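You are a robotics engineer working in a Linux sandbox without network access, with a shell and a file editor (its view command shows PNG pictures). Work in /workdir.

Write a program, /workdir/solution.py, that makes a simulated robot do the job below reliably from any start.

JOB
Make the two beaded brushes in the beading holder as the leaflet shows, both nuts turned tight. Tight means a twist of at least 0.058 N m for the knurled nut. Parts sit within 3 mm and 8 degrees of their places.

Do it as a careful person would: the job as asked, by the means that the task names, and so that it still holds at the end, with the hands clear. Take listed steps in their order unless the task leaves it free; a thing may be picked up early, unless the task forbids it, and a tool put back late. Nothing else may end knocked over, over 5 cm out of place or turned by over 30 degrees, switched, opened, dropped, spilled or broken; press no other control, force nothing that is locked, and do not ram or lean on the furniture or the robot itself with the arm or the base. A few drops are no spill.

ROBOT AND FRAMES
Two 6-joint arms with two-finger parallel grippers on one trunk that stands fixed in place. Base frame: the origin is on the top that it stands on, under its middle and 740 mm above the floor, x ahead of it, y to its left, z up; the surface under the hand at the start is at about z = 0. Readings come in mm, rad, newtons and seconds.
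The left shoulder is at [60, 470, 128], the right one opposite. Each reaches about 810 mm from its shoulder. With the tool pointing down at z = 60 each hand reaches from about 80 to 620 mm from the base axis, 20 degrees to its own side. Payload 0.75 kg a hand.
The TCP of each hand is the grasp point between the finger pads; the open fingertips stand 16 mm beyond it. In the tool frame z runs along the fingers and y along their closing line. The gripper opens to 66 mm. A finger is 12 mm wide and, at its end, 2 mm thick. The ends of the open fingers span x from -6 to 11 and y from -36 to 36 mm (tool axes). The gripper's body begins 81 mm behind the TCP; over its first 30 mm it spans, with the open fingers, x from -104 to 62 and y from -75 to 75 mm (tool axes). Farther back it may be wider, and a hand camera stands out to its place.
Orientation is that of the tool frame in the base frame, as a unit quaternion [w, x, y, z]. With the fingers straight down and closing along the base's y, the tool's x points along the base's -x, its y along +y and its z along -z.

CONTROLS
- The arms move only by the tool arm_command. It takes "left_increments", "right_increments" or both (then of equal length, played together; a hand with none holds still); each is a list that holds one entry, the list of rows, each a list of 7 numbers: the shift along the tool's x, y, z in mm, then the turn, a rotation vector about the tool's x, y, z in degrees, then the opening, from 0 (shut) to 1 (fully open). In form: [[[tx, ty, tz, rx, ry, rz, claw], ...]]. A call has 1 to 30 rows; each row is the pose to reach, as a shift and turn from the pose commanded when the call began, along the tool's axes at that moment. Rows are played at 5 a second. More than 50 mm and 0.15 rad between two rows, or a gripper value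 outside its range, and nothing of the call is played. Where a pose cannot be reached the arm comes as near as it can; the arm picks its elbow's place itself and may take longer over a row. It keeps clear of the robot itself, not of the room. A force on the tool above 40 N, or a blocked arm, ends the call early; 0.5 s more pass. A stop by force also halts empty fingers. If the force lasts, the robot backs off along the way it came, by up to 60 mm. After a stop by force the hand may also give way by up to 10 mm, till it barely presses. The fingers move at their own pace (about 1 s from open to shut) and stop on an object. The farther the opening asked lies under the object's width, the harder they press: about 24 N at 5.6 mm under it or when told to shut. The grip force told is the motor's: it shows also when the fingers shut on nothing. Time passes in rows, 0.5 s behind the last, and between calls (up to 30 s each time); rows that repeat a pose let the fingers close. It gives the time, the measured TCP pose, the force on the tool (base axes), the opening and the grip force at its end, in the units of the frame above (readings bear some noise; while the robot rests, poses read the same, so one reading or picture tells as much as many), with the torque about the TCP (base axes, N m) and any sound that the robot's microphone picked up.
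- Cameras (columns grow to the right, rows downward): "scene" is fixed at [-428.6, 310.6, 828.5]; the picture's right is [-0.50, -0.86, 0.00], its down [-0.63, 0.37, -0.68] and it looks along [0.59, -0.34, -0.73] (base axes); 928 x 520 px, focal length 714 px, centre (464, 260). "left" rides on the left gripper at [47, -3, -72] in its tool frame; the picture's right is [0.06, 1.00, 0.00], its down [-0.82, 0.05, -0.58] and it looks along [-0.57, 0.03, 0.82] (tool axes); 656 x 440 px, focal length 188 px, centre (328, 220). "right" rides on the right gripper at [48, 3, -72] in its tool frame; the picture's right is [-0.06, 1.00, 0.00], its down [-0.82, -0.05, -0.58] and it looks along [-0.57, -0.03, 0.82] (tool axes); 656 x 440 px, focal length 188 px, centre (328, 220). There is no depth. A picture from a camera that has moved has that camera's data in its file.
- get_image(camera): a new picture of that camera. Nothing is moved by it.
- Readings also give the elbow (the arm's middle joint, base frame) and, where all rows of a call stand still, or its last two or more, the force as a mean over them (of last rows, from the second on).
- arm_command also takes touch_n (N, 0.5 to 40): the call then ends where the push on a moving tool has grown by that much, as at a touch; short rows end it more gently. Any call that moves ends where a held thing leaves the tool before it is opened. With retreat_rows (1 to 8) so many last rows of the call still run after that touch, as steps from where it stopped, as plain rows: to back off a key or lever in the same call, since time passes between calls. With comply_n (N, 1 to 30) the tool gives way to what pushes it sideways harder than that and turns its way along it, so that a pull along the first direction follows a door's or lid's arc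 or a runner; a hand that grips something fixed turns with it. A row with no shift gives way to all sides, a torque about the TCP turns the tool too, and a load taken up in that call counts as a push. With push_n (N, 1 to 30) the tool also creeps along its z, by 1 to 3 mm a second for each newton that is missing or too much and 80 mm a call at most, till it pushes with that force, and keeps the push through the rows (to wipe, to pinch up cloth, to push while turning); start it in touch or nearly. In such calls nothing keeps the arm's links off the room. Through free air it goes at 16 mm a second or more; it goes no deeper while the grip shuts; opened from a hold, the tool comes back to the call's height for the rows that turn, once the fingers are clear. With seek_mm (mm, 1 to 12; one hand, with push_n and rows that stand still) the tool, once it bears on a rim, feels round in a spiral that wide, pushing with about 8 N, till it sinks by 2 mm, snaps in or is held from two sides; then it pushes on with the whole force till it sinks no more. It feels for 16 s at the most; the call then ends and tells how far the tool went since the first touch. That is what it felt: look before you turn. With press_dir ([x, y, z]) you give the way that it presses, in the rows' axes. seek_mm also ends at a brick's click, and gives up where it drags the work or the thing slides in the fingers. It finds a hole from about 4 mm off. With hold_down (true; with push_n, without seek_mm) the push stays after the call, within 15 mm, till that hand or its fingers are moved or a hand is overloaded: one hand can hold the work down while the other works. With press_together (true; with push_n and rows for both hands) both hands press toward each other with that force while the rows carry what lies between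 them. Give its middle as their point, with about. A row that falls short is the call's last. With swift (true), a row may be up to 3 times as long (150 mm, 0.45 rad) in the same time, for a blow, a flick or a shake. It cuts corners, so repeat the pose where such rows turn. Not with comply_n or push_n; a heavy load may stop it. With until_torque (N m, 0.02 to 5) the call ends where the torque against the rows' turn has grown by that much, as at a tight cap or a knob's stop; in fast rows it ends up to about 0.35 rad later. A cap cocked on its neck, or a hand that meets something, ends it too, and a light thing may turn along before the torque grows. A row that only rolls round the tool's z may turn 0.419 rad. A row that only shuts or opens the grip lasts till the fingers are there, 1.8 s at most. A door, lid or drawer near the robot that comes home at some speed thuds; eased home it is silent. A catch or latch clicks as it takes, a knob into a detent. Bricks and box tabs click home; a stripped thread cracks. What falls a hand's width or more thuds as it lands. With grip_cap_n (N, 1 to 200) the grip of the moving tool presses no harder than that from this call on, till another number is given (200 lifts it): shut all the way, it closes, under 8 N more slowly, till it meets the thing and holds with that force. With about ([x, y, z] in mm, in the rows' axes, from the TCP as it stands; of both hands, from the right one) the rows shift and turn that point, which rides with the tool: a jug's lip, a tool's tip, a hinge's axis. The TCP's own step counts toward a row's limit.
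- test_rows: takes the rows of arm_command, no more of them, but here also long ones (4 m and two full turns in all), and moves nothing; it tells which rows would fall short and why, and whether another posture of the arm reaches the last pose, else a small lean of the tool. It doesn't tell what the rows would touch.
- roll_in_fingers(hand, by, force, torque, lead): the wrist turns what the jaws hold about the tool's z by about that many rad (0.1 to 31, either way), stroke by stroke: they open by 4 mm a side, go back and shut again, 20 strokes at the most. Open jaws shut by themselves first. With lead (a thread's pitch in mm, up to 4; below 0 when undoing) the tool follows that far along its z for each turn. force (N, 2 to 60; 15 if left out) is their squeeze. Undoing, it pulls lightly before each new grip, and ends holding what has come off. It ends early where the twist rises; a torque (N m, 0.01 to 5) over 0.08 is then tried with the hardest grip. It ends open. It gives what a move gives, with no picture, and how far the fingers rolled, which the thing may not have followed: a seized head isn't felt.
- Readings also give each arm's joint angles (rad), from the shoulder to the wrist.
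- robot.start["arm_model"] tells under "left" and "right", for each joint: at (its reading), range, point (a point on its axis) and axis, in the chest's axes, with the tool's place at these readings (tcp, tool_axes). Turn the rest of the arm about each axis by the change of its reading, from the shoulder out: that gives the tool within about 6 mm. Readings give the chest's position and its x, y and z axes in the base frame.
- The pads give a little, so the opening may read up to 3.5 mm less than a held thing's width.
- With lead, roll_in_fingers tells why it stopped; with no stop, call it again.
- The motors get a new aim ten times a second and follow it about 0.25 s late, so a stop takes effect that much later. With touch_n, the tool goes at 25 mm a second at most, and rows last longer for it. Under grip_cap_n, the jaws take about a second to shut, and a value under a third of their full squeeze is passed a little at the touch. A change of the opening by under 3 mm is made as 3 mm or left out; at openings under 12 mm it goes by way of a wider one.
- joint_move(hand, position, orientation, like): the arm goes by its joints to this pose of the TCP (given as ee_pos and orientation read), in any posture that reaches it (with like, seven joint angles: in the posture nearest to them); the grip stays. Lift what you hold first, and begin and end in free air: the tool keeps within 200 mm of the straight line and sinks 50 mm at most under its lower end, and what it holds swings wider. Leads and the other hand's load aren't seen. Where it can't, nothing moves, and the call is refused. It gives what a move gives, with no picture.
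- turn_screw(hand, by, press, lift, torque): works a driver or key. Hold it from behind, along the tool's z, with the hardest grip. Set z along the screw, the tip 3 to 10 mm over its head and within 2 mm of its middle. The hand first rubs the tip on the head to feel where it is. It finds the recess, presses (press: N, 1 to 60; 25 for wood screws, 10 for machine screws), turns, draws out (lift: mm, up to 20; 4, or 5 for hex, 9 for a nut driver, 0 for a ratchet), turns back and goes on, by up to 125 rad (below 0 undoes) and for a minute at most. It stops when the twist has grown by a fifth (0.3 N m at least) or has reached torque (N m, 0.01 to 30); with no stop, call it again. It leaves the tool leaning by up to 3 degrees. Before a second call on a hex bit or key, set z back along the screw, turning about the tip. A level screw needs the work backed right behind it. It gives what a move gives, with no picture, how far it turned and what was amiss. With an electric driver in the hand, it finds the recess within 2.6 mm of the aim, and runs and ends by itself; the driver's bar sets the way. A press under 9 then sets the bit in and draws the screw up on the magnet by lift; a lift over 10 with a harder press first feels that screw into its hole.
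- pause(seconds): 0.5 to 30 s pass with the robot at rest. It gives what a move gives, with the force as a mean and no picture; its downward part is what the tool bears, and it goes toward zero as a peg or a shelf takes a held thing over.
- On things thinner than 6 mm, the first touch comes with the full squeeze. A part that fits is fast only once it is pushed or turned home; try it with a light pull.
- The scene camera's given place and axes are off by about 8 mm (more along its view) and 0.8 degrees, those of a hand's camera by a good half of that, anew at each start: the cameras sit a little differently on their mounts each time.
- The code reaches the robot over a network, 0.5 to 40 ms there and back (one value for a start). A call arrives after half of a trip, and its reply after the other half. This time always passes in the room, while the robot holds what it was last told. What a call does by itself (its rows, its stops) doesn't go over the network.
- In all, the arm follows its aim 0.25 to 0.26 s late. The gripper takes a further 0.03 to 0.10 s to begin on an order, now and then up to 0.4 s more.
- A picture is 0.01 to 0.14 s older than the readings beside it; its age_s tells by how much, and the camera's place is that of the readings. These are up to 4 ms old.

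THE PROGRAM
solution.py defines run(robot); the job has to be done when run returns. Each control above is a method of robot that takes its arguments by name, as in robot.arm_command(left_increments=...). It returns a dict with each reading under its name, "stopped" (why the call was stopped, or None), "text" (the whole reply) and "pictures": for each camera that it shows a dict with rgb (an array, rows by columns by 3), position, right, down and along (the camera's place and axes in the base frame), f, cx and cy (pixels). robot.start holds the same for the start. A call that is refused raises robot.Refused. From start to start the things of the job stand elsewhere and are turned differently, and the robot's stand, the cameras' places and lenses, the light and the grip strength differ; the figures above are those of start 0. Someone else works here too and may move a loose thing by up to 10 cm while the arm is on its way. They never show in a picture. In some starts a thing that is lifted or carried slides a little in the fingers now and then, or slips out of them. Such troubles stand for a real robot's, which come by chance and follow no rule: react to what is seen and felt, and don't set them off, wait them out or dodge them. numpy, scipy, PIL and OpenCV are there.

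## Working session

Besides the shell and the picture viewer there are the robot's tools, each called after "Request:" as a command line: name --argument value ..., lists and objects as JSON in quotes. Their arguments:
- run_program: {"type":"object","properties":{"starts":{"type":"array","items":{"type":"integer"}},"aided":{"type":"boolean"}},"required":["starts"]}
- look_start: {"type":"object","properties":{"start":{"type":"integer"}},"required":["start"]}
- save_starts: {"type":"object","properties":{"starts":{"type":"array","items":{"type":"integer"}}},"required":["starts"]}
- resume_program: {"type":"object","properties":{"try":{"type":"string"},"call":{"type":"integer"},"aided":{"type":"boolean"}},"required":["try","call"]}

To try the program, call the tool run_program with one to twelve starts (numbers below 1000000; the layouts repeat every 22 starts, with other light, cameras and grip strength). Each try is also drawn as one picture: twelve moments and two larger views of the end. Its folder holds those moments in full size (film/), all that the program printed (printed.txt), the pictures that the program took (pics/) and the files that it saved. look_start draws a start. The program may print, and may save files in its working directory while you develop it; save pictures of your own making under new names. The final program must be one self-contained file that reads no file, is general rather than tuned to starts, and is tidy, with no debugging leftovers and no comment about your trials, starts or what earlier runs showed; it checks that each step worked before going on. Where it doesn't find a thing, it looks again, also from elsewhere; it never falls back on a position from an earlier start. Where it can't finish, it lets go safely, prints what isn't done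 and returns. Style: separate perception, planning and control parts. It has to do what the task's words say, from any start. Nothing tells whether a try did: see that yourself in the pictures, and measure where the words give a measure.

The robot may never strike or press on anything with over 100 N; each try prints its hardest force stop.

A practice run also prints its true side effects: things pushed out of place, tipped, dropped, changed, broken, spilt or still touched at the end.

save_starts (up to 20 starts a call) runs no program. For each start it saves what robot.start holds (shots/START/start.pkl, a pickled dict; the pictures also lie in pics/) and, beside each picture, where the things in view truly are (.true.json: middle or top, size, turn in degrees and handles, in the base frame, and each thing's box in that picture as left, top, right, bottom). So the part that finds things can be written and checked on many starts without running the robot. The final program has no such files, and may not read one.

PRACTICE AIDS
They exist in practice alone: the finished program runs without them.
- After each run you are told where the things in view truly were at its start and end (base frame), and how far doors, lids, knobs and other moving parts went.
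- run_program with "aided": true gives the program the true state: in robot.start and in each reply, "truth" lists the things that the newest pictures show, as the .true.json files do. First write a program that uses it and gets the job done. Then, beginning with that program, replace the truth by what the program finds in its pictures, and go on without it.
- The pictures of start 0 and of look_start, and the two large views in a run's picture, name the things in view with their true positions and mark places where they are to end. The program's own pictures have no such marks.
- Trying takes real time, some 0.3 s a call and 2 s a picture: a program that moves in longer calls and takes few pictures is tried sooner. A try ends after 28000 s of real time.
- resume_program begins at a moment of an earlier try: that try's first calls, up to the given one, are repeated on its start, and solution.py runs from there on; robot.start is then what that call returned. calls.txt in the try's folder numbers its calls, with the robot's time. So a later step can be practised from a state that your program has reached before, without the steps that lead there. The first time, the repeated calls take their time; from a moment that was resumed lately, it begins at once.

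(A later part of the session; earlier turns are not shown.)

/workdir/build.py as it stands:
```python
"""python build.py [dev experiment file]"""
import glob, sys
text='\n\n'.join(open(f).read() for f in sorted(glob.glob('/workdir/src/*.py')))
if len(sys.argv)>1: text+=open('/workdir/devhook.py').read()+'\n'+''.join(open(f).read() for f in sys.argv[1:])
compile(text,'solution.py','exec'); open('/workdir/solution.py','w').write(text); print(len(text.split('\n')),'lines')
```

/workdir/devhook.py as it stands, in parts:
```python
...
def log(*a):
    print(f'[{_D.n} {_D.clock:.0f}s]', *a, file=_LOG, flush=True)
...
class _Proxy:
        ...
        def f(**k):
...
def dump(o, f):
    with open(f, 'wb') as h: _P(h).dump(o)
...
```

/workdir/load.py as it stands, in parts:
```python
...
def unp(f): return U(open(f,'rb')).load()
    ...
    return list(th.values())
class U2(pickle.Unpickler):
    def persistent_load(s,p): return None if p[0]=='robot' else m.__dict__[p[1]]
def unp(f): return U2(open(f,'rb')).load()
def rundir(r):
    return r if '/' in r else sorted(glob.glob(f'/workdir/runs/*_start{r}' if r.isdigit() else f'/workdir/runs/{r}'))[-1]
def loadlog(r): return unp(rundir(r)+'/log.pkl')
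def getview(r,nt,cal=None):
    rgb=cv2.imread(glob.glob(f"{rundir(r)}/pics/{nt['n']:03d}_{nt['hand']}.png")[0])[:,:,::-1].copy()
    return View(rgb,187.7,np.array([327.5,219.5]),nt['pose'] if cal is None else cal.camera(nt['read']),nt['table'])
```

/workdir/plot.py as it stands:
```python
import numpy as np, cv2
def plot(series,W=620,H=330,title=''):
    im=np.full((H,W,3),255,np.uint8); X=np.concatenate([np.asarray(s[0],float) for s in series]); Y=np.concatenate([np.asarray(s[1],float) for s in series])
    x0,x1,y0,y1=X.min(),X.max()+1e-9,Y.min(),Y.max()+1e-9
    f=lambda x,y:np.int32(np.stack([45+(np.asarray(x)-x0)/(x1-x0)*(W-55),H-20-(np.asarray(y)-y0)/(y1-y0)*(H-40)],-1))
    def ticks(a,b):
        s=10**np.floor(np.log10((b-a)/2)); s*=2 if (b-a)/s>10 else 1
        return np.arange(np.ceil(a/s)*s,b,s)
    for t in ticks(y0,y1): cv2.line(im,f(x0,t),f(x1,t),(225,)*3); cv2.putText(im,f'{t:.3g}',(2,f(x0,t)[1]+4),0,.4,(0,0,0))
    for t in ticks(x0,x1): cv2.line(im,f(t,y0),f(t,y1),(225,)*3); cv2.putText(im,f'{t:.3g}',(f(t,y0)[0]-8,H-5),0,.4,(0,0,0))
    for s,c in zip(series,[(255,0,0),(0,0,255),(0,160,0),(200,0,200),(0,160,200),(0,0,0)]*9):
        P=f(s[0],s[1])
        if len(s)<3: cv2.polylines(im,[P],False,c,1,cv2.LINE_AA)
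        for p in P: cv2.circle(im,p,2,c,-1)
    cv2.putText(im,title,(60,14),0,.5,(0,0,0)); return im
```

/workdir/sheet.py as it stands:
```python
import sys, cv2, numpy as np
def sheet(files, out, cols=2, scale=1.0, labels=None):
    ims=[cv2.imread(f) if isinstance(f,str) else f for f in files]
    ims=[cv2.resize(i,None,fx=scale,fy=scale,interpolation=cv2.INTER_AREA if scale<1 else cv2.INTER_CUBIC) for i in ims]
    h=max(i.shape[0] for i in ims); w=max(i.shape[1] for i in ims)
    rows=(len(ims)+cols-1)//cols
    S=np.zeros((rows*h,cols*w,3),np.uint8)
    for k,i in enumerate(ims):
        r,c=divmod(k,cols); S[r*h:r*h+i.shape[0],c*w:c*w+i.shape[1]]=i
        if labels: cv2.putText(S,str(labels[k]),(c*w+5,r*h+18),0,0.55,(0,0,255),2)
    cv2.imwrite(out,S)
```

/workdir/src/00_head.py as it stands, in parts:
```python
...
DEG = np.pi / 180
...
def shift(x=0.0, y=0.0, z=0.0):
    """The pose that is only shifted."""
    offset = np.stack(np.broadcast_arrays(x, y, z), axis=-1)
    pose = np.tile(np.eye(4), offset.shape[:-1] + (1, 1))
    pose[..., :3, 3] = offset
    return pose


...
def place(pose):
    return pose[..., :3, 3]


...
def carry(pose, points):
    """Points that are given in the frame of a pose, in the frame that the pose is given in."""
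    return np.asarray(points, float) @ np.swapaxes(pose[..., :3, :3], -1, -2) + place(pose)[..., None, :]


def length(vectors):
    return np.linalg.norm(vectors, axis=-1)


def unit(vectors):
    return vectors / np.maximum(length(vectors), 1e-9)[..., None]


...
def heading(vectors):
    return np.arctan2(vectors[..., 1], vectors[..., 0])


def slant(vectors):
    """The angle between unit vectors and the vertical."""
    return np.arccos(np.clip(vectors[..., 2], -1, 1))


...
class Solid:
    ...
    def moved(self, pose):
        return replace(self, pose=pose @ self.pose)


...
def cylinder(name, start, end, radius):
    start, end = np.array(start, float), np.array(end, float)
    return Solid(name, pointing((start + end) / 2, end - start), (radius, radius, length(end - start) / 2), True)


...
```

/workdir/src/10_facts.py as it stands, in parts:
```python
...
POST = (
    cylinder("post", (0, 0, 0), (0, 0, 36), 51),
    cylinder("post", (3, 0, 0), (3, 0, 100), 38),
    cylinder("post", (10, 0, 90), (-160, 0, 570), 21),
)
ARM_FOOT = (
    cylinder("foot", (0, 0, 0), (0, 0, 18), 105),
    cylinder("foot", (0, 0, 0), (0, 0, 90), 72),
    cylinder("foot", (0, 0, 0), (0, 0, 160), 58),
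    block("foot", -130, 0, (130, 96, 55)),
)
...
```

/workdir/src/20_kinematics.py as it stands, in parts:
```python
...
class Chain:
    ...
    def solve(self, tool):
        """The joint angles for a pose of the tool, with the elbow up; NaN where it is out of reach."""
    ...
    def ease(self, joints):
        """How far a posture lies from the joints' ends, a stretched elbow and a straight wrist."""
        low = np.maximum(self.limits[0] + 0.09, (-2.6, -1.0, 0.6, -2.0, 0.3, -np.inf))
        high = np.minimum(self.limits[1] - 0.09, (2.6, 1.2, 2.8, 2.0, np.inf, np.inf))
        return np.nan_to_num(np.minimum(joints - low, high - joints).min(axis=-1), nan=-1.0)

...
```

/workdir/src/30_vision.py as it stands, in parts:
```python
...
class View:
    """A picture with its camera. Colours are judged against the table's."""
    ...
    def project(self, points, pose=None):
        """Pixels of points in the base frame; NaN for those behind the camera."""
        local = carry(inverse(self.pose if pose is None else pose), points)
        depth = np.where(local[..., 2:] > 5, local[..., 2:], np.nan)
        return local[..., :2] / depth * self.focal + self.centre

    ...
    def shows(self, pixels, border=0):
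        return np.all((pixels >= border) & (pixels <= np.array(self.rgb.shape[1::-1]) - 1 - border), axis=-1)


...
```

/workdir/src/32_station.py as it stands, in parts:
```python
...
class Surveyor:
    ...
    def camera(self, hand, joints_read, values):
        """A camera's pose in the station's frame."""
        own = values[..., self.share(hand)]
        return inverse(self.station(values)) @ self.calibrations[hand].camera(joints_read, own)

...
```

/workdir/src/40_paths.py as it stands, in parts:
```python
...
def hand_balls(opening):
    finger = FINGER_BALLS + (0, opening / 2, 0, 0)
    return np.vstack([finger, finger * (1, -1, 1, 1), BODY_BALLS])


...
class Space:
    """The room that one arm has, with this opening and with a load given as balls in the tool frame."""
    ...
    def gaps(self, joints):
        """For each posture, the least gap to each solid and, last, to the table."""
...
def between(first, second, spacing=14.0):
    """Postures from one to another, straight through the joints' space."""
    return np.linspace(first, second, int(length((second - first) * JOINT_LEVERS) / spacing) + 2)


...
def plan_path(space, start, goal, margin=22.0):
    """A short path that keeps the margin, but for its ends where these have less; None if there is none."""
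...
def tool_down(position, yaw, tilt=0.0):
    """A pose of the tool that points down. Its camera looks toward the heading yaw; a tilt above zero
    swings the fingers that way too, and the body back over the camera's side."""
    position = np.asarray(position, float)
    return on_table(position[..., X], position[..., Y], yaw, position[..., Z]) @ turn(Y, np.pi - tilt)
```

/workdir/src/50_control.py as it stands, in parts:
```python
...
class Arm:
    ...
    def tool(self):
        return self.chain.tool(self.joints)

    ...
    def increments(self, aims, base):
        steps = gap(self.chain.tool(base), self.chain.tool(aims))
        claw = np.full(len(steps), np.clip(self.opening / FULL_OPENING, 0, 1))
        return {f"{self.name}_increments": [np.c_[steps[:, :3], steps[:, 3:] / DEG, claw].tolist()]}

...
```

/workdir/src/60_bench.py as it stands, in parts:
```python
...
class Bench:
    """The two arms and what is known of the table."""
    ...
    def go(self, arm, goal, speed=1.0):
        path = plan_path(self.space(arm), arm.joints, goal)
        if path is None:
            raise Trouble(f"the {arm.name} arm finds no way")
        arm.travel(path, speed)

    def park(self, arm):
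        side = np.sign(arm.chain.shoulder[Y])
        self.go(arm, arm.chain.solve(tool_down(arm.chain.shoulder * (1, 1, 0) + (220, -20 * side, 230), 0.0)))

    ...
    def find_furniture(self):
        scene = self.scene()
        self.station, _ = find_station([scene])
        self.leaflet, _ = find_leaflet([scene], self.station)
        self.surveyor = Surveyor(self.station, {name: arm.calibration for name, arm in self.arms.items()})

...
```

Request:
run_program --starts '[3,14,21,7]' --aided true

```text
start 3: the program ran to its end; ended at 137 s after 81 calls; force stops 0; side effects: none; picture: runs/010_start3/film.png
truly, at the start (base frame, mm): pink blush brush middle [172.0, -247.0, 26.0], turned -90.0 degrees; pink round bead middle [243.0, -12.0, 9.0], turned -48.0 degrees; gold disc bead middle [272.0, 61.0, 5.0], turned -136.0 degrees; white cube bead middle [4.0, 280.0, 8.0], turned 30.0 degrees; purple barrel bead middle [79.0, 334.0, 8.0], turned -43.0 degrees; brown contour brush middle [172.0, -323.0, 26.0], turned -90.0 degrees; teal cube bead middle [250.0, 121.0, 8.0], turned -90.0 degrees; yellow barrel bead middle [52.0, -72.0, 10.0], turned -165.0 degrees; silver disc bead middle [36.0, 331.0, 5.0], turned -29.0 degrees; blue round bead middle [345.0, 345.0, 9.0], turned -26.0 degrees; knurled nut middle [270.0, -82.0, 9.0], turned -70.0 degrees; knurled nut middle [27.0, -124.0, 9.0], turned 66.0 degrees; notebook middle [625.0, -620.0, 7.0], turned -95.0 degrees; red round bead middle [136.0, 225.0, 17.0], turned -90.0 degrees; green cube bead middle [194.0, 171.0, 16.0], turned -90.0 degrees; leaflet middle [451.0, -92.0, 133.0], turned -79.0 degrees
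truly, at the end (base frame, mm): pink blush brush middle [172.0, -247.0, 26.0], turned -90.0 degrees; pink round bead middle [243.0, -12.0, 9.0], turned -48.0 degrees; gold disc bead middle [272.0, 61.0, 5.0], turned -136.0 degrees; white cube bead middle [4.0, 280.0, 8.0], turned 30.0 degrees; purple barrel bead middle [79.0, 334.0, 8.0], turned -43.0 degrees; brown contour brush middle [172.0, -323.0, 26.0], turned -90.0 degrees; teal cube bead middle [250.0, 121.0, 8.0], turned -90.0 degrees; yellow barrel bead middle [52.0, -72.0, 10.0], turned -165.0 degrees; silver disc bead middle [36.0, 331.0, 5.0], turned -29.0 degrees; blue round bead middle [345.0, 345.0, 9.0], turned -26.0 degrees; knurled nut middle [270.0, -82.0, 9.0], turned -70.0 degrees; knurled nut middle [27.0, -124.0, 9.0], turned 66.0 degrees; red round bead middle [136.0, 225.0, 17.0], turned -90.0 degrees; green cube bead middle [194.0, 171.0, 16.0], turned -90.0 degrees; leaflet middle [451.0, -92.0, 133.0], turned -79.0 degrees; notebook middle [625.0, -620.0, 7.0], turned -95.0 degrees
[168.76 -50.41   0.  ] 10 10
calls 81 clock 137 real 115

start 14: the program ran to its end; ended at 137 s after 80 calls; force stops 0; side effects: none; picture: runs/010_start14/film.png
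truly, at the start (base frame, mm): pink blush brush middle [128.0, 147.0, 26.0], turned 90.0 degrees; pink round bead middle [327.0, -393.0, 9.0], turned 120.0 degrees; gold disc bead middle [42.0, -73.0, 5.0], turned -105.0 degrees; white cube bead middle [3.0, -193.0, 8.0], turned -47.0 degrees; purple barrel bead middle [338.0, -252.0, 10.0], turned 93.0 degrees; brown contour brush middle [128.0, 223.0, 26.0], turned 90.0 degrees; teal cube bead middle [264.0, -166.0, 8.0], turned -6.0 degrees; silver disc bead middle [285.0, 18.0, 5.0], turned -94.0 degrees; blue round bead middle [43.0, -234.0, 9.0], turned 66.0 degrees; knurled nut middle [129.0, 357.0, 9.0], turned 163.0 degrees; knurled nut middle [11.0, 156.0, 9.0], turned 114.0 degrees; red round bead middle [164.0, -325.0, 17.0], turned 90.0 degrees; green cube bead middle [106.0, -271.0, 16.0], turned 90.0 degrees
truly, at the end (base frame, mm): pink blush brush middle [128.0, 147.0, 26.0], turned 90.0 degrees; pink round bead middle [327.0, -393.0, 9.0], turned 120.0 degrees; gold disc bead middle [42.0, -73.0, 5.0], turned -105.0 degrees; white cube bead middle [3.0, -193.0, 8.0], turned -47.0 degrees; purple barrel bead middle [338.0, -252.0, 10.0], turned 93.0 degrees; brown contour brush middle [128.0, 223.0, 26.0], turned 90.0 degrees; teal cube bead middle [264.0, -166.0, 8.0], turned -6.0 degrees; yellow barrel bead middle [88.0, 3.0, 10.0], turned -20.0 degrees; silver disc bead middle [285.0, 18.0, 5.0], turned -94.0 degrees; blue round bead middle [43.0, -234.0, 9.0], turned 66.0 degrees; knurled nut middle [129.0, 357.0, 9.0], turned 163.0 degrees; knurled nut middle [11.0, 156.0, 9.0], turned 114.0 degrees; red round bead middle [164.0, -325.0, 17.0], turned 90.0 degrees; green cube bead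 middle [106.0, -271.0, 16.0], turned 90.0 degrees
[139.72 -51.31   0.  ] 10 10
calls 80 clock 137 real 117

start 21: the program ran to its end; ended at 131 s after 81 calls; force stops 0; side effects: none; picture: runs/010_start21/film.png
truly, at the start (base frame, mm): pink blush brush middle [122.0, -247.0, 26.0], turned -90.0 degrees; pink round bead middle [179.0, -53.0, 9.0], turned 3.0 degrees; gold disc bead middle [244.0, -94.0, 5.0], turned -157.0 degrees; white cube bead middle [196.0, 138.0, 8.0], turned -92.0 degrees; purple barrel bead middle [69.0, 47.0, 10.0], turned 71.0 degrees; brown contour brush middle [122.0, -323.0, 26.0], turned -90.0 degrees; teal cube bead middle [143.0, 72.0, 8.0], turned -31.0 degrees; yellow barrel bead middle [176.0, -170.0, 10.0], turned -78.0 degrees; silver disc bead middle [-81.0, 331.0, 5.0], turned -144.0 degrees; blue round bead middle [195.0, 36.0, 9.0], turned 179.0 degrees; knurled nut middle [196.0, -397.0, 9.0], turned 21.0 degrees; knurled nut middle [202.0, -124.0, 9.0], turned -105.0 degrees; leaflet middle [433.0, -25.0, 133.0], turned -101.0 degrees; green cube bead middle [144.0, 171.0, 16.0], turned -90.0 degrees; red round bead middle [86.0, 225.0, 17.0], turned -90.0 degrees
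truly, at the end (base frame, mm): pink blush brush middle [122.0, -247.0, 26.0], turned -90.0 degrees; pink round bead middle [179.0, -53.0, 9.0], turned 3.0 degrees; gold disc bead middle [244.0, -94.0, 5.0], turned -157.0 degrees; white cube bead middle [196.0, 138.0, 8.0], turned -92.0 degrees; purple barrel bead middle [69.0, 47.0, 10.0], turned 71.0 degrees; brown contour brush middle [122.0, -323.0, 26.0], turned -90.0 degrees; teal cube bead middle [143.0, 72.0, 8.0], turned -31.0 degrees; yellow barrel bead middle [176.0, -170.0, 10.0], turned -78.0 degrees; silver disc bead middle [-81.0, 331.0, 5.0], turned -144.0 degrees; blue round bead middle [195.0, 36.0, 9.0], turned 179.0 degrees; knurled nut middle [196.0, -397.0, 9.0], turned 21.0 degrees; knurled nut middle [202.0, -124.0, 9.0], turned -105.0 degrees; red round bead middle [86.0, 225.0, 17.0], turned -90.0 degrees; green cube bead middle [144.0, 171.0, 16.0], turned -90.0 degrees; notebook middle [575.0, -620.0, 7.0], turned -95.0 degrees; magnifying glass middle [615.0, 500.0, 9.0], turned -70.0 degrees
[115.29 -48.54   0.  ] 10 10
calls 81 clock 131 real 111

start 7: the program ran to its end; ended at 137 s after 83 calls; force stops 0; side effects: none; picture: runs/010_start7/film.png
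truly, at the start (base frame, mm): pink blush brush middle [172.0, -247.0, 26.0], turned -90.0 degrees; pink round bead middle [242.0, 39.0, 9.0], turned -38.0 degrees; gold disc bead middle [252.0, 205.0, 5.0], turned -177.0 degrees; white cube bead middle [327.0, 204.0, 8.0], turned 122.0 degrees; purple barrel bead middle [302.0, 357.0, 10.0], turned 157.0 degrees; brown contour brush middle [172.0, -323.0, 26.0], turned -90.0 degrees; teal cube bead middle [331.0, 154.0, 8.0], turned -145.0 degrees; yellow barrel bead middle [260.0, -38.0, 10.0], turned -44.0 degrees; silver disc bead middle [103.0, 94.0, 10.0], turned 73.0 degrees; blue round bead middle [246.0, 97.0, 9.0], turned 121.0 degrees; knurled nut middle [65.0, -222.0, 9.0], turned -176.0 degrees; knurled nut middle [72.0, -146.0, 9.0], turned 148.0 degrees; leaflet middle [450.0, -111.0, 133.0], turned -70.0 degrees; green cube bead middle [194.0, 171.0, 16.0], turned -90.0 degrees; red round bead middle [136.0, 225.0, 17.0], turned -90.0 degrees
truly, at the end (base frame, mm): pink blush brush middle [172.0, -247.0, 26.0], turned -90.0 degrees; pink round bead middle [242.0, 39.0, 9.0], turned -38.0 degrees; gold disc bead middle [252.0, 205.0, 5.0], turned -177.0 degrees; white cube bead middle [327.0, 204.0, 8.0], turned 122.0 degrees; purple barrel bead middle [302.0, 357.0, 10.0], turned 157.0 degrees; brown contour brush middle [172.0, -323.0, 26.0], turned -90.0 degrees; teal cube bead middle [331.0, 154.0, 8.0], turned -145.0 degrees; yellow barrel bead middle [260.0, -38.0, 10.0], turned -44.0 degrees; silver disc bead middle [103.0, 94.0, 10.0], turned 73.0 degrees; blue round bead middle [246.0, 97.0, 9.0], turned 121.0 degrees; knurled nut middle [65.0, -222.0, 9.0], turned -176.0 degrees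; knurled nut middle [72.0, -146.0, 9.0], turned 148.0 degrees; red round bead middle [136.0, 225.0, 17.0], turned -90.0 degrees; green cube bead middle [194.0, 171.0, 16.0], turned -90.0 degrees; leaflet middle [450.0, -111.0, 133.0], turned -70.0 degrees; notebook middle [625.0, -620.0, 7.0], turned -95.0 degrees
[164.01 -47.94   0.  ] 10 10
calls 83 clock 137 real 118
```

```bash
cd /workdir && cat > t3.py <<'EOF'
from load import *
ims=[]
for r in sys.argv[1:]:
    calls,notes=loadlog(r); b,_=unp(rundir(r)+'/ck_cal.pkl')
    for a,n in zip(notes,notes[1:]):
        if n['kind']=='close' and 'brush' not in n['name']:
            v=getview(r,a); u=v.project([n['centre']])[0]; x,y=np.int32(u.round())
            im=cv2.resize(cv2.copyMakeBorder(v.rgb[:,:,::-1],40,40,40,40,0)[y+8:y+73,x+8:x+73],None,fx=2,fy=2,interpolation=cv2.INTER_CUBIC)
            ims.append(im)
    while len(ims)%10: ims.append(np.zeros_like(ims[0]))
sheet(ims,'v/a.png',10)
EOF
python t3.py 3 14 21 7; grep -h -E "leaflet|TROUBLE|no look|STOP|TEXT" runs/010_*/log.txt | cut -c1-250
```

```text
[55 92s] leaflet [ -44.4  -107.92    0.  ] -179.56156441270505 0.24758163 {'name': 'leaflet', 'centre': [-177.0, -25.0, 133.0], 'size': [420.0, 193.0, 265.0], 'yaw': 85.0, 'tilt': 0, 'foot_top_z': [0.0, 265.0]}
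[61 99s] no look {'name': 'white cube bead', 'centre': [3.0, -193.0, 8.0], 'size': [16.0, 16.0, 16.0], 'yaw': -47.0, 'tilt': 0, 'foot_top_z': [0.0, 16.0]}
[55 93s] leaflet [ 416.91 -103.68    0.  ] -12.006296709909472 0.34531325 {'name': 'leaflet', 'centre': [433.0, -25.0, 133.0], 'size': [420.0, 193.0, 265.0], 'yaw': -101.0, 'tilt': 0, 'foot_top_z': [0.0, 265.0]}
[56 96s] TEXT arm_command right hand out of reach, approached as far as the arm can: row 10 (row 10: the arm would meet the robot's body; short by 5.0 mm and 0.017 rad)
[56 96s] TROUBLE out of reach
[55 93s] leaflet [447.76 -52.55   0.  ] 9.971026210735515 0.37828806 {'name': 'leaflet', 'centre': [451.0, -92.0, 133.0], 'size': [420.0, 193.0, 265.0], 'yaw': -79.0, 'tilt': 0, 'foot_top_z': [0.0, 265.0]}
[75 128s] TEXT arm_command left hand out of reach, approached as far as the arm can: row 6 (row 6: the arm would meet the robot's body; short by 9.0 mm and 0.07 rad)
[75 128s] TROUBLE out of reach
[77 130s] TEXT arm_command left hand out of reach, approached as far as the arm can: row 1 (row 1: the arm would meet the robot's body; short by 4.0 mm and 0.017 rad)
[77 130s] TROUBLE out of reach
[55 93s] leaflet [438.33 -74.65   0.  ] 20.005628598510963 0.41042724 {'name': 'leaflet', 'centre': [450.0, -111.0, 133.0], 'size': [420.0, 193.0, 265.0], 'yaw': -70.0, 'tilt': 0, 'foot_top_z': [0.0, 265.0]}Traceback (most recent call last):
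  File "/workdir/t3.py", line 7, in <module>
    v=getview(r,a); u=v.project([n['centre']])[0]; x,y=np.int32(u.round())
  File "/workdir/load.py", line 25, in getview
    rgb=cv2.imread(glob.glob(f"{rundir(r)}/pics/{nt['n']:03d}_{nt['hand']}.png")[0])[:,:,::-1].copy()
                   ~~~~~~~~~~~~~~~~~~~~~~~~~~~~~~~~~~~~~~~~~~~~~~~~~~~~~~~~~~~~~^^^
IndexError: list index out of range
```

View /workdir/v/a.png

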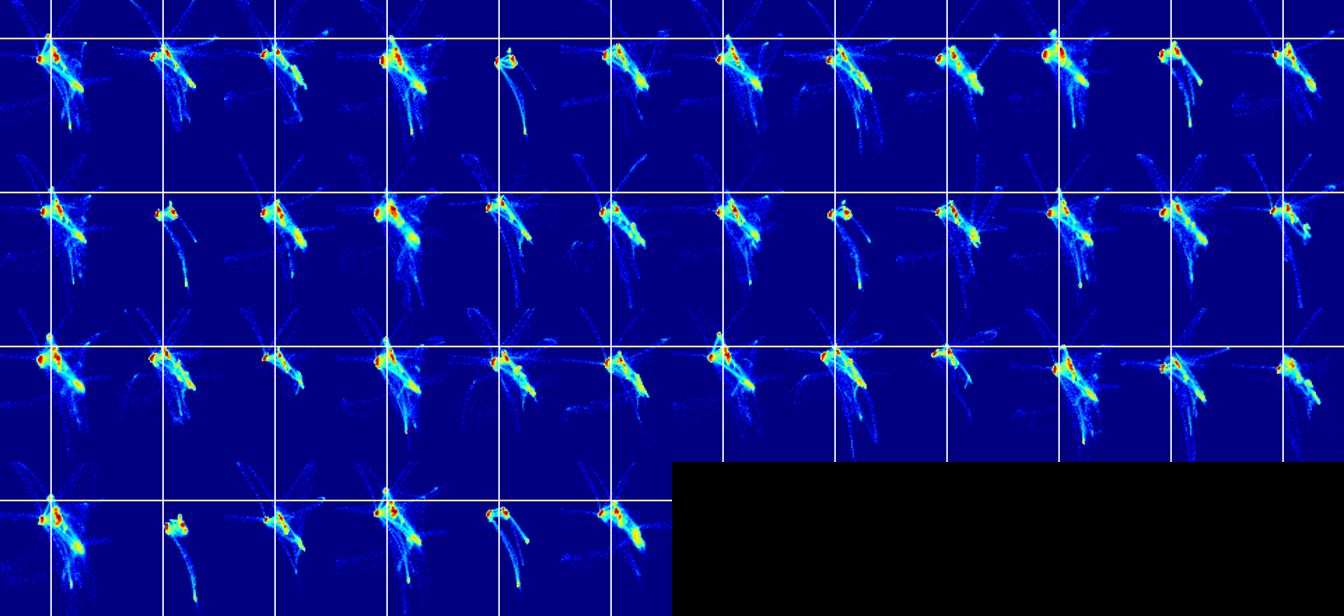

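```bash
cd /workdir && ls runs/010_start3/pics | tr '\n' ' '; echo; tail -32 runs/010_start3/calls.txt | tr '\n' ';'; du -sh runs/010_start3
```

```text
000_left.json 000_left.png 000_right.json 000_right.png 000_scene.json 000_scene.png 001_scene.json 001_scene.png 007_left.json 007_left.png 009_left.json 009_left.png 012_left.json 012_left.png 014_left.json 014_left.png 017_left.json 017_left.png 019_left.json 019_left.png 022_left.json 022_left.png 024_left.json 024_left.png 027_left.json 027_left.png 029_left.json 029_left.png 032_left.json 032_left.png 036_left.json 036_left.png 040_right.json 040_right.png 043_right.json 043_right.png 045_right.json 045_right.png 048_right.json 048_right.png 050_right.json 050_right.png 053_right.json 053_right.png 055_right.json 055_right.png 058_right.json 058_right.png 061_right.json 061_right.png 063_right.json 063_right.png 066_right.json 066_right.png 070_right.json 070_right.png 072_right.json 072_right.png 074_right.json 074_right.png 077_right.json 077_right.png 079_right.json 079_right.png 082_right.json 082_right.png 084_right.json 084_right.png 088_left.json 088_left.png 091_left.json 091_left.png 093_left.json 093_left.png 100_left.json 100_left.png 
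50 82.7 s get_image;51 86.1 s arm_command;52 86.1 s get_image;53 89.5 s arm_command;54 92.6 s arm_command;55 92.6 s get_image;56 95.1 s arm_command;57 95.1 s get_image;58 97.1 s arm_command;59 97.1 s get_image;60 99.9 s arm_command;61 99.9 s get_image;62 104.0 s arm_command;63 104.0 s get_image;64 107.5 s arm_command;65 107.5 s get_image;66 113.0 s arm_command;67 113.0 s get_image;68 116.8 s arm_command;69 121.0 s arm_command;70 121.0 s get_image;71 123.8 s arm_command;72 123.8 s get_image;73 126.4 s arm_command;74 126.4 s get_image;75 128.2 s arm_command;76 128.9 s joint_move;77 129.7 s arm_command;78 130.4 s joint_move;79 133.4 s arm_command;80 133.4 s get_image;81 137.2 s arm_command;21M	runs/010_start3
```

```bash
cd /workdir && python - <<'EOF'
s=open('load.py').read()
a=s.index('def getview'); b=s.index('class U2') if s.index('class U2')>a else len(s)
s=s[:a]+'''import functools
@functools.cache
def picfiles(d):
    calls,notes=unp(d+'/log.pkl'); files=sorted((f for f in glob.glob(d+'/pics/*.png') if not f.split('/')[-1].startswith('000')),key=lambda f:int(f.split('/')[-1].split('_')[0]))
    hand=[f for f in files if 'scene' not in f]; V=[n for n in notes if n['kind']=='view']
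    return {n['n']:f for n,f in zip(V[::-1],hand[::-1])} if len(hand)>=len(V) else {n['n']:f for n,f in zip(V,hand)}
def getview(r,nt,cal=None):
    rgb=cv2.imread(picfiles(rundir(r))[nt['n']])[:,:,::-1].copy()
    return View(rgb,187.7,np.array([327.5,219.5]),nt['pose'] if cal is None else cal.camera(nt['read']),nt['table'])
def crop(v,u,h=32,s=2,pts=(),gamma=1):
    x,y=np.int32(np.round(u)); im=cv2.resize(cv2.copyMakeBorder(v.rgb[:,:,::-1],200,200,200,200,0)[y+200-h:y+201+h,x+200-h:x+201+h],None,fx=s,fy=s,interpolation=cv2.INTER_CUBIC)
    if gamma!=1: im=np.uint8(255*(im/255)**gamma)
    for P,c in pts:
        for p in np.reshape(P,(-1,2)):
            if np.isfinite(p).all(): cv2.circle(im,np.int32(((p-[x-h,y-h]+.5)*s-.5)*16),12,c,-1,cv2.LINE_AA,4)
    return im
'''
open('load.py','w').write(s)
EOF
python t3.py 3 14 21 7
```

```text
(no output)
```

View /workdir/v/a.png

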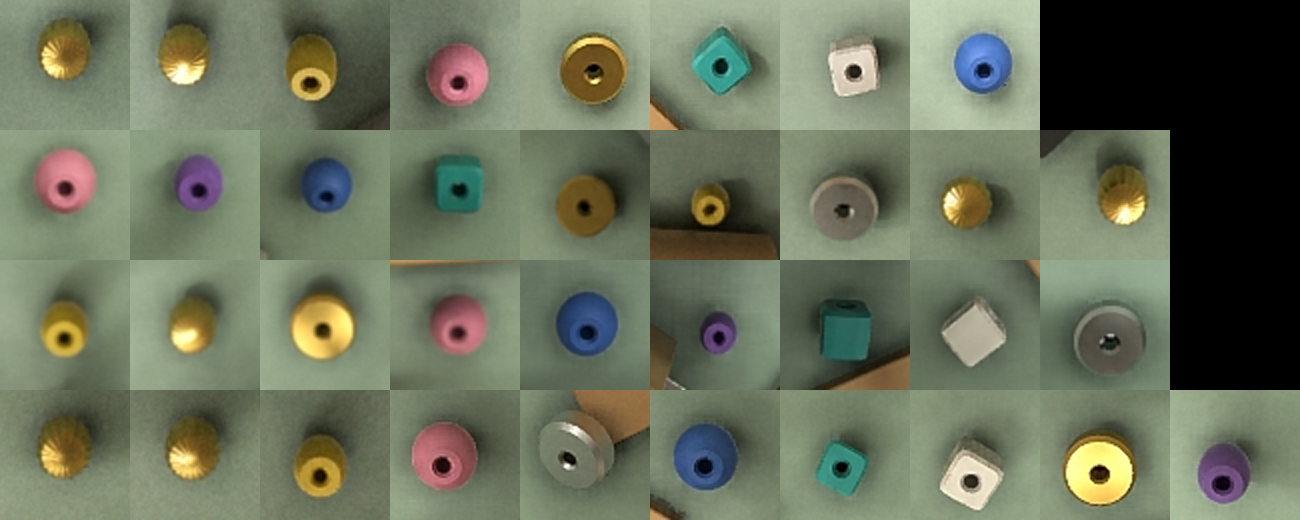

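```bash
cd /workdir && cat > e3.py <<'EOF'
def dev_main(robot):
    rng=np.random.default_rng(1)
    b=Bench(robot); b.find_furniture()
    L,R=b.arms['left'],b.arms['right']
    b.park(R); res=[]
    home=L.chain.solve(tool_down((200,230,250),-1.0)); b.go(L,home)
    feet=[s.moved(shift(60,470)) for s in ARM_FOOT]
    for mode,sol,N in (('post',list(POST),700),('foot',feet,350)):
      sp=Space(L.chain,sol,66.); k=0
      while k<N:
        if mode=='post': p=np.array([rng.uniform(-130,200),rng.uniform(-100,220),rng.choice([rng.uniform(20,60),rng.uniform(60,300)])])
        else: p=np.array([rng.uniform(-130,280),rng.uniform(250,600),rng.choice([rng.uniform(20,60),rng.uniform(60,200)])])
        T=tool_down(p,rng.uniform(-np.pi,np.pi),rng.choice([0,rng.uniform(-.7,.7)])); q=L.chain.solve(T)
        if L.chain.ease(q)<0: continue
        g=sp.gaps(q)[:-1].min()
        if not -5<g<70: continue
        path=plan_path(sp,L.joints,q,75.)
        if path is None: continue
        P=np.vstack([between(a,c,90.)[1:] for a,c in zip(path,path[1:])])
        if len(P)>30: continue
        try: o=robot.test_rows(**L.increments(P,L.aim))
        except robot.Refused as e: log(e); continue
        res.append((mode,P,o['text'])); k+=1
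    dump((L.chain,res),'out.pkl')
EOF
python build.py e3.py
```

```text
1130 lines
```

Request:
run_program --starts '[4]'

```text
start 4: the program ran to its end; ended at 68 s after 1055 calls; force stops 0; side effects: none; picture: runs/011_start4/film.png
truly, at the start (base frame, mm): pink blush brush middle [172.0, -247.0, 26.0], turned -90.0 degrees; pink round bead middle [283.0, 10.0, 9.0], turned -121.0 degrees; gold disc bead middle [91.0, 50.0, 5.0], turned 17.0 degrees; white cube bead middle [52.0, 95.0, 8.0], turned 8.0 degrees; purple barrel bead middle [183.0, 460.0, 10.0], turned -50.0 degrees; brown contour brush middle [172.0, -323.0, 26.0], turned -90.0 degrees; teal cube bead middle [77.0, 339.0, 8.0], turned 15.0 degrees; yellow barrel bead middle [357.0, 323.0, 10.0], turned -167.0 degrees; silver disc bead middle [89.0, -165.0, 5.0], turned -179.0 degrees; blue round bead middle [283.0, 228.0, 9.0], turned 132.0 degrees; knurled nut middle [38.0, -128.0, 9.0], turned -166.0 degrees; knurled nut middle [297.0, -231.0, 9.0], turned 19.0 degrees; notebook middle [625.0, -620.0, 7.0], turned -95.0 degrees; red round bead middle [136.0, 225.0, 17.0], turned -90.0 degrees; green cube bead middle [194.0, 171.0, 16.0], turned -90.0 degrees; leaflet middle [447.0, 58.0, 133.0], turned -80.0 degrees
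truly, at the end (base frame, mm): pink blush brush middle [172.0, -247.0, 26.0], turned -90.0 degrees; pink round bead middle [283.0, 10.0, 9.0], turned -121.0 degrees; gold disc bead middle [91.0, 50.0, 5.0], turned 17.0 degrees; white cube bead middle [52.0, 95.0, 8.0], turned 8.0 degrees; purple barrel bead middle [183.0, 460.0, 10.0], turned -50.0 degrees; brown contour brush middle [172.0, -323.0, 26.0], turned -90.0 degrees; teal cube bead middle [77.0, 339.0, 8.0], turned 15.0 degrees; yellow barrel bead middle [357.0, 323.0, 10.0], turned -167.0 degrees; silver disc bead middle [89.0, -165.0, 5.0], turned -179.0 degrees; blue round bead middle [283.0, 228.0, 9.0], turned 132.0 degrees; knurled nut middle [38.0, -128.0, 9.0], turned -166.0 degrees; knurled nut middle [297.0, -231.0, 9.0], turned 19.0 degrees; green cube bead middle [194.0, 171.0, 16.0], turned -90.0 degrees; red round bead middle [136.0, 225.0, 17.0], turned -90.0 degrees; leaflet middle [447.0, 58.0, 133.0], turned -80.0 degrees; notebook middle [625.0, -620.0, 7.0], turned -95.0 degrees
calls 1055 clock 6 real 168
```

```bash
cd /workdir && cat > t4.py <<'EOF'
from load import *
import re, collections
ch,res=unp('runs/011_start4/out.pkl')
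print(collections.Counter((m,re.sub(r'[\d.\-]+','#',t)[:150]) for m,P,t in res).most_common(8))
print([t for m,P,t in res if 'short' in t][:2])
feet=[s.moved(shift(60,470)) for s in ARM_FOOT]
for mode,sol in(('post',list(POST)),('foot',feet)):
    sp=Space(ch,sol,66.); D=[]
    for m,P,t in res:
        if m==mode: g=sp.gaps(P)[:,:-1]; D.append((g.min(),'short' in t,g.min(0).argmin()))
    D=np.array(D)
    for k in range(len(sol)):
        print(mode,k,[(lo,int((s:=(D[:,0]>=lo)&(D[:,0]<lo+10)&(D[:,2]==k)).sum()),int(D[s,1].sum())) for lo in range(-10,70,10)])
EOF
python t4.py
```

```text
[(('post', 'every row is in reach'), 637), (('foot', 'every row is in reach'), 167), (('foot', "left hand would fall short: row # (row #: the arm would meet the robot's body; short by # mm and # rad; no clear posture reaches the last pose from he"), 128), (('foot', "left hand would fall short: row #, # (row #: the arm would meet the robot's body; short by # mm and # rad; no clear posture reaches the last pose from"), 32), (('post', 'left hand would fall short: row # (row #: joint # at its end (# is at the shoulder); short by # mm and # rad; another posture of the arm reaches the l'), 25), (('post', 'left hand would fall short: row #, # (row #: joint # at its end (# is at the shoulder); short by # mm and # rad; another posture of the arm reaches th'), 11), (('foot', 'left hand would fall short: row # (row #: joint # at its end (# is at the shoulder); short by # mm and # rad; another posture of the arm reaches the l'), 9), (('post', "left hand would fall short: row # (row #: the arm would meet the robot's body; short by # mm and # rad; no clear posture reaches the last pose from he"), 8)]
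['left hand would fall short: row 8, 9, 10, 11, 12 (row 8: joint 6 at its end (1 is at the shoulder); short by 7.0 mm and 0.75 rad; another posture of the arm reaches the last pose)', 'left hand would fall short: row 8 (row 8: joint 6 at its end (1 is at the shoulder); short by 4.0 mm and 0.524 rad; another posture of the arm reaches the last pose)']
post 0 [(-10, 0, 0), (0, 2, 1), (10, 5, 3), (20, 3, 0), (30, 3, 1), (40, 6, 1), (50, 6, 0), (60, 5, 0)]
post 1 [(-10, 9, 4), (0, 36, 1), (10, 42, 2), (20, 43, 2), (30, 47, 3), (40, 48, 3), (50, 50, 4), (60, 61, 6)]
post 2 [(-10, 23, 5), (0, 55, 8), (10, 51, 3), (20, 43, 2), (30, 37, 1), (40, 41, 4), (50, 46, 4), (60, 38, 5)]
foot 0 [(-10, 9, 9), (0, 15, 15), (10, 7, 7), (20, 5, 4), (30, 2, 0), (40, 0, 0), (50, 0, 0), (60, 0, 0)]
foot 1 [(-10, 6, 6), (0, 14, 13), (10, 14, 9), (20, 4, 3), (30, 1, 0), (40, 0, 0), (50, 0, 0), (60, 0, 0)]
foot 2 [(-10, 41, 30), (0, 72, 44), (10, 88, 32), (20, 47, 7), (30, 14, 2), (40, 9, 0), (50, 0, 0), (60, 0, 0)]
foot 3 [(-10, 1, 1), (0, 1, 1), (10, 0, 0), (20, 0, 0), (30, 0, 0), (40, 0, 0), (50, 0, 0), (60, 0, 0)]
```

```bash
cd /workdir && cat > t4.py <<'EOF'
from load import *
from plot import plot
import re
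ch,res=unp('runs/011_start4/out.pkl')
res=[(m,P,t) for m,P,t in res if 'at its end' not in t]
feet=[s.moved(shift(60,470)) for s in ARM_FOOT]
sp=Space(ch,list(POST),66.); D=np.array([(sp.gaps(P)[:,:-1].min(),'short' in t) for m,P,t in res if m=='post']); print(np.sort(D[D[:,1]>0,0]))
H=hand_balls(66.)
# free map: radius vs height of ball surfaces for accepted poses
ok=[];bad=[]
for m,P,t in res:
    if m!='foot': continue
    pts=carry(ch.tool(P[-1]),H[:,:3])-[60,470,0]; a=np.c_[length(pts[:,:2])-H[:,3],pts[:,2],heading(pts)]
    (bad if 'short' in t else ok).append(a)
A=np.vstack(ok)
for z in range(0,400,20):
    s=(A[:,1]>=z)&(A[:,1]<z+20); print(z,np.sort(A[s,0])[[0,3,10]].round() if s.sum()>10 else None,end=' | ')
from scipy.optimize import differential_evolution
O=np.array(ok);B=np.array(bad); print(len(O),len(B))
def cl(A,v): return np.minimum(np.maximum(A[...,0]-v[0],A[...,1]-H[:,3]-v[1]),np.maximum(A[...,0]-v[2],A[...,1]-H[:,3]-v[3])).min(-1)
f=lambda v:(1/(1+np.exp(cl(O,v)/2))).sum()+(1/(1+np.exp(-cl(B,v)/2))).sum()
r=differential_evolution(f,[(60,180),(0,150),(40,130),(100,400)],seed=0,maxiter=40); print(r.x,r.fun,np.sort(cl(B,r.x))[-20:],np.sort(cl(O,r.x))[:20])
EOF
python t4.py 2>&1 | grep -v Warn
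```

```text
[-4.97 -4.95 -2.41 -1.62 -0.79 -0.31  0.39  0.45  0.99  1.73  3.73 14.83 25.4  54.28]
0 [132. 136. 141.] | 20 [119. 124. 126.] | 40 [112. 116. 121.] | 60 [102. 107. 111.] | 80 [75. 81. 85.] | 100 [69. 73. 75.] | 120 [61. 63. 65.] | 140 [53. 55. 59.] | 160 [29. 33. 47.] | 180 [ 3. 21. 27.] | 200 [ 0. 18. 22.] | 220 [ 0. 13. 19.] | 240 [ 1.  8. 21.] | 260 [ 5. 10. 20.] | 280 [15. 26. 34.] | 300 [39. 42. 46.] | 320 [38. 45. 58.] | 340 [35. 44. 58.] | 360 [35. 48. 65.] | 380 [35. 48. 78.] | 167 163
[106.67  88.21  71.03 101.83] 31.04670962517904 [-1.29 -1.2  -0.7  -0.65 -0.64 -0.5  -0.09  1.31  1.67  2.48  2.91  3.25  4.69  5.05  5.23  6.64  8.06 14.9  55.22 55.7 ] [-5.21 -4.6  -3.46 -2.72 -1.06 -0.96 -0.38 -0.28  0.02  0.06  0.15  0.91  1.03  1.34  1.4   1.43  1.81  2.19  2.33  2.47]
```

```bash
cd /workdir && python - <<'EOF'
s=open('src/10_facts.py').read()
s=s.replace('''    cylinder("foot", (0, 0, 0), (0, 0, 18), 105),
    cylinder("foot", (0, 0, 0), (0, 0, 90), 72),
    cylinder("foot", (0, 0, 0), (0, 0, 160), 58),
''','''    cylinder("foot", (0, 0, 0), (0, 0, 25), 118),
    cylinder("foot", (0, 0, 0), (0, 0, 85), 103),
    cylinder("foot", (0, 0, 0), (0, 0, 155), 62),
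''')
open('src/10_facts.py','w').write(s)
s=open('src/50_control.py').read()
s=s.replace('''        claw = np.full(''','''        for before, step in zip(steps, steps[1:]):
            other_way = step[3:] - 2 * np.pi * unit(step[3:])
            step[3:] = min((step[3:], other_way), key=lambda spin: length(spin - before[3:]))
        claw = np.full(''')
open('src/50_control.py','w').write(s)
EOF
cat > t3.py <<'EOF'
from load import *
C=[];B=[]
for r in sys.argv[1:]:
    calls,notes=loadlog(r); b,_=unp(rundir(r)+'/ck_cal.pkl')
    nuts=[n['centre'] for n in notes if n['kind']=='close' and 'nut' in n['name']]
    for a,n in zip(notes,notes[1:]+[dict(kind=0)]):
        if a['kind']=='view':
            v=getview(r,a,b.arms[a['hand']].calibration)
            if n['kind']=='close' and 'brush' in n['name']: B.append(crop(v,v.project([n['centre']])[0],110,1.5))
            for c in nuts:
                u=v.project([c])[0]; d=place(v.pose)-c
                if v.shows(u,20) and slant(unit(d))>35*DEG and v.rgb[int(u[1]),int(u[0])].mean()>60: C.append((v.project([c+[0,0,5]])[0],length(v.project([c+[0,0,5]])[0]-u),v,u,slant(unit(d))/DEG))
C.sort(key=lambda c:-c[1]); sheet([crop(c[2],c[3],20,4) for c in C[:8]],'v/b.png',8,labels=[int(c[4]) for c in C[:8]])
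sheet(B,'v/c.png',4); sheet(['v/b.png'],'v/b.png',1); a,b=cv2.imread('v/b.png'),cv2.imread('v/c.png'); w=min(a.shape[1],b.shape[1]); cv2.imwrite('v/a.png',np.vstack([a[:,:w],b[:,:w]]))
EOF
python t3.py 3 14 21 7
```

```text
(no output)
```

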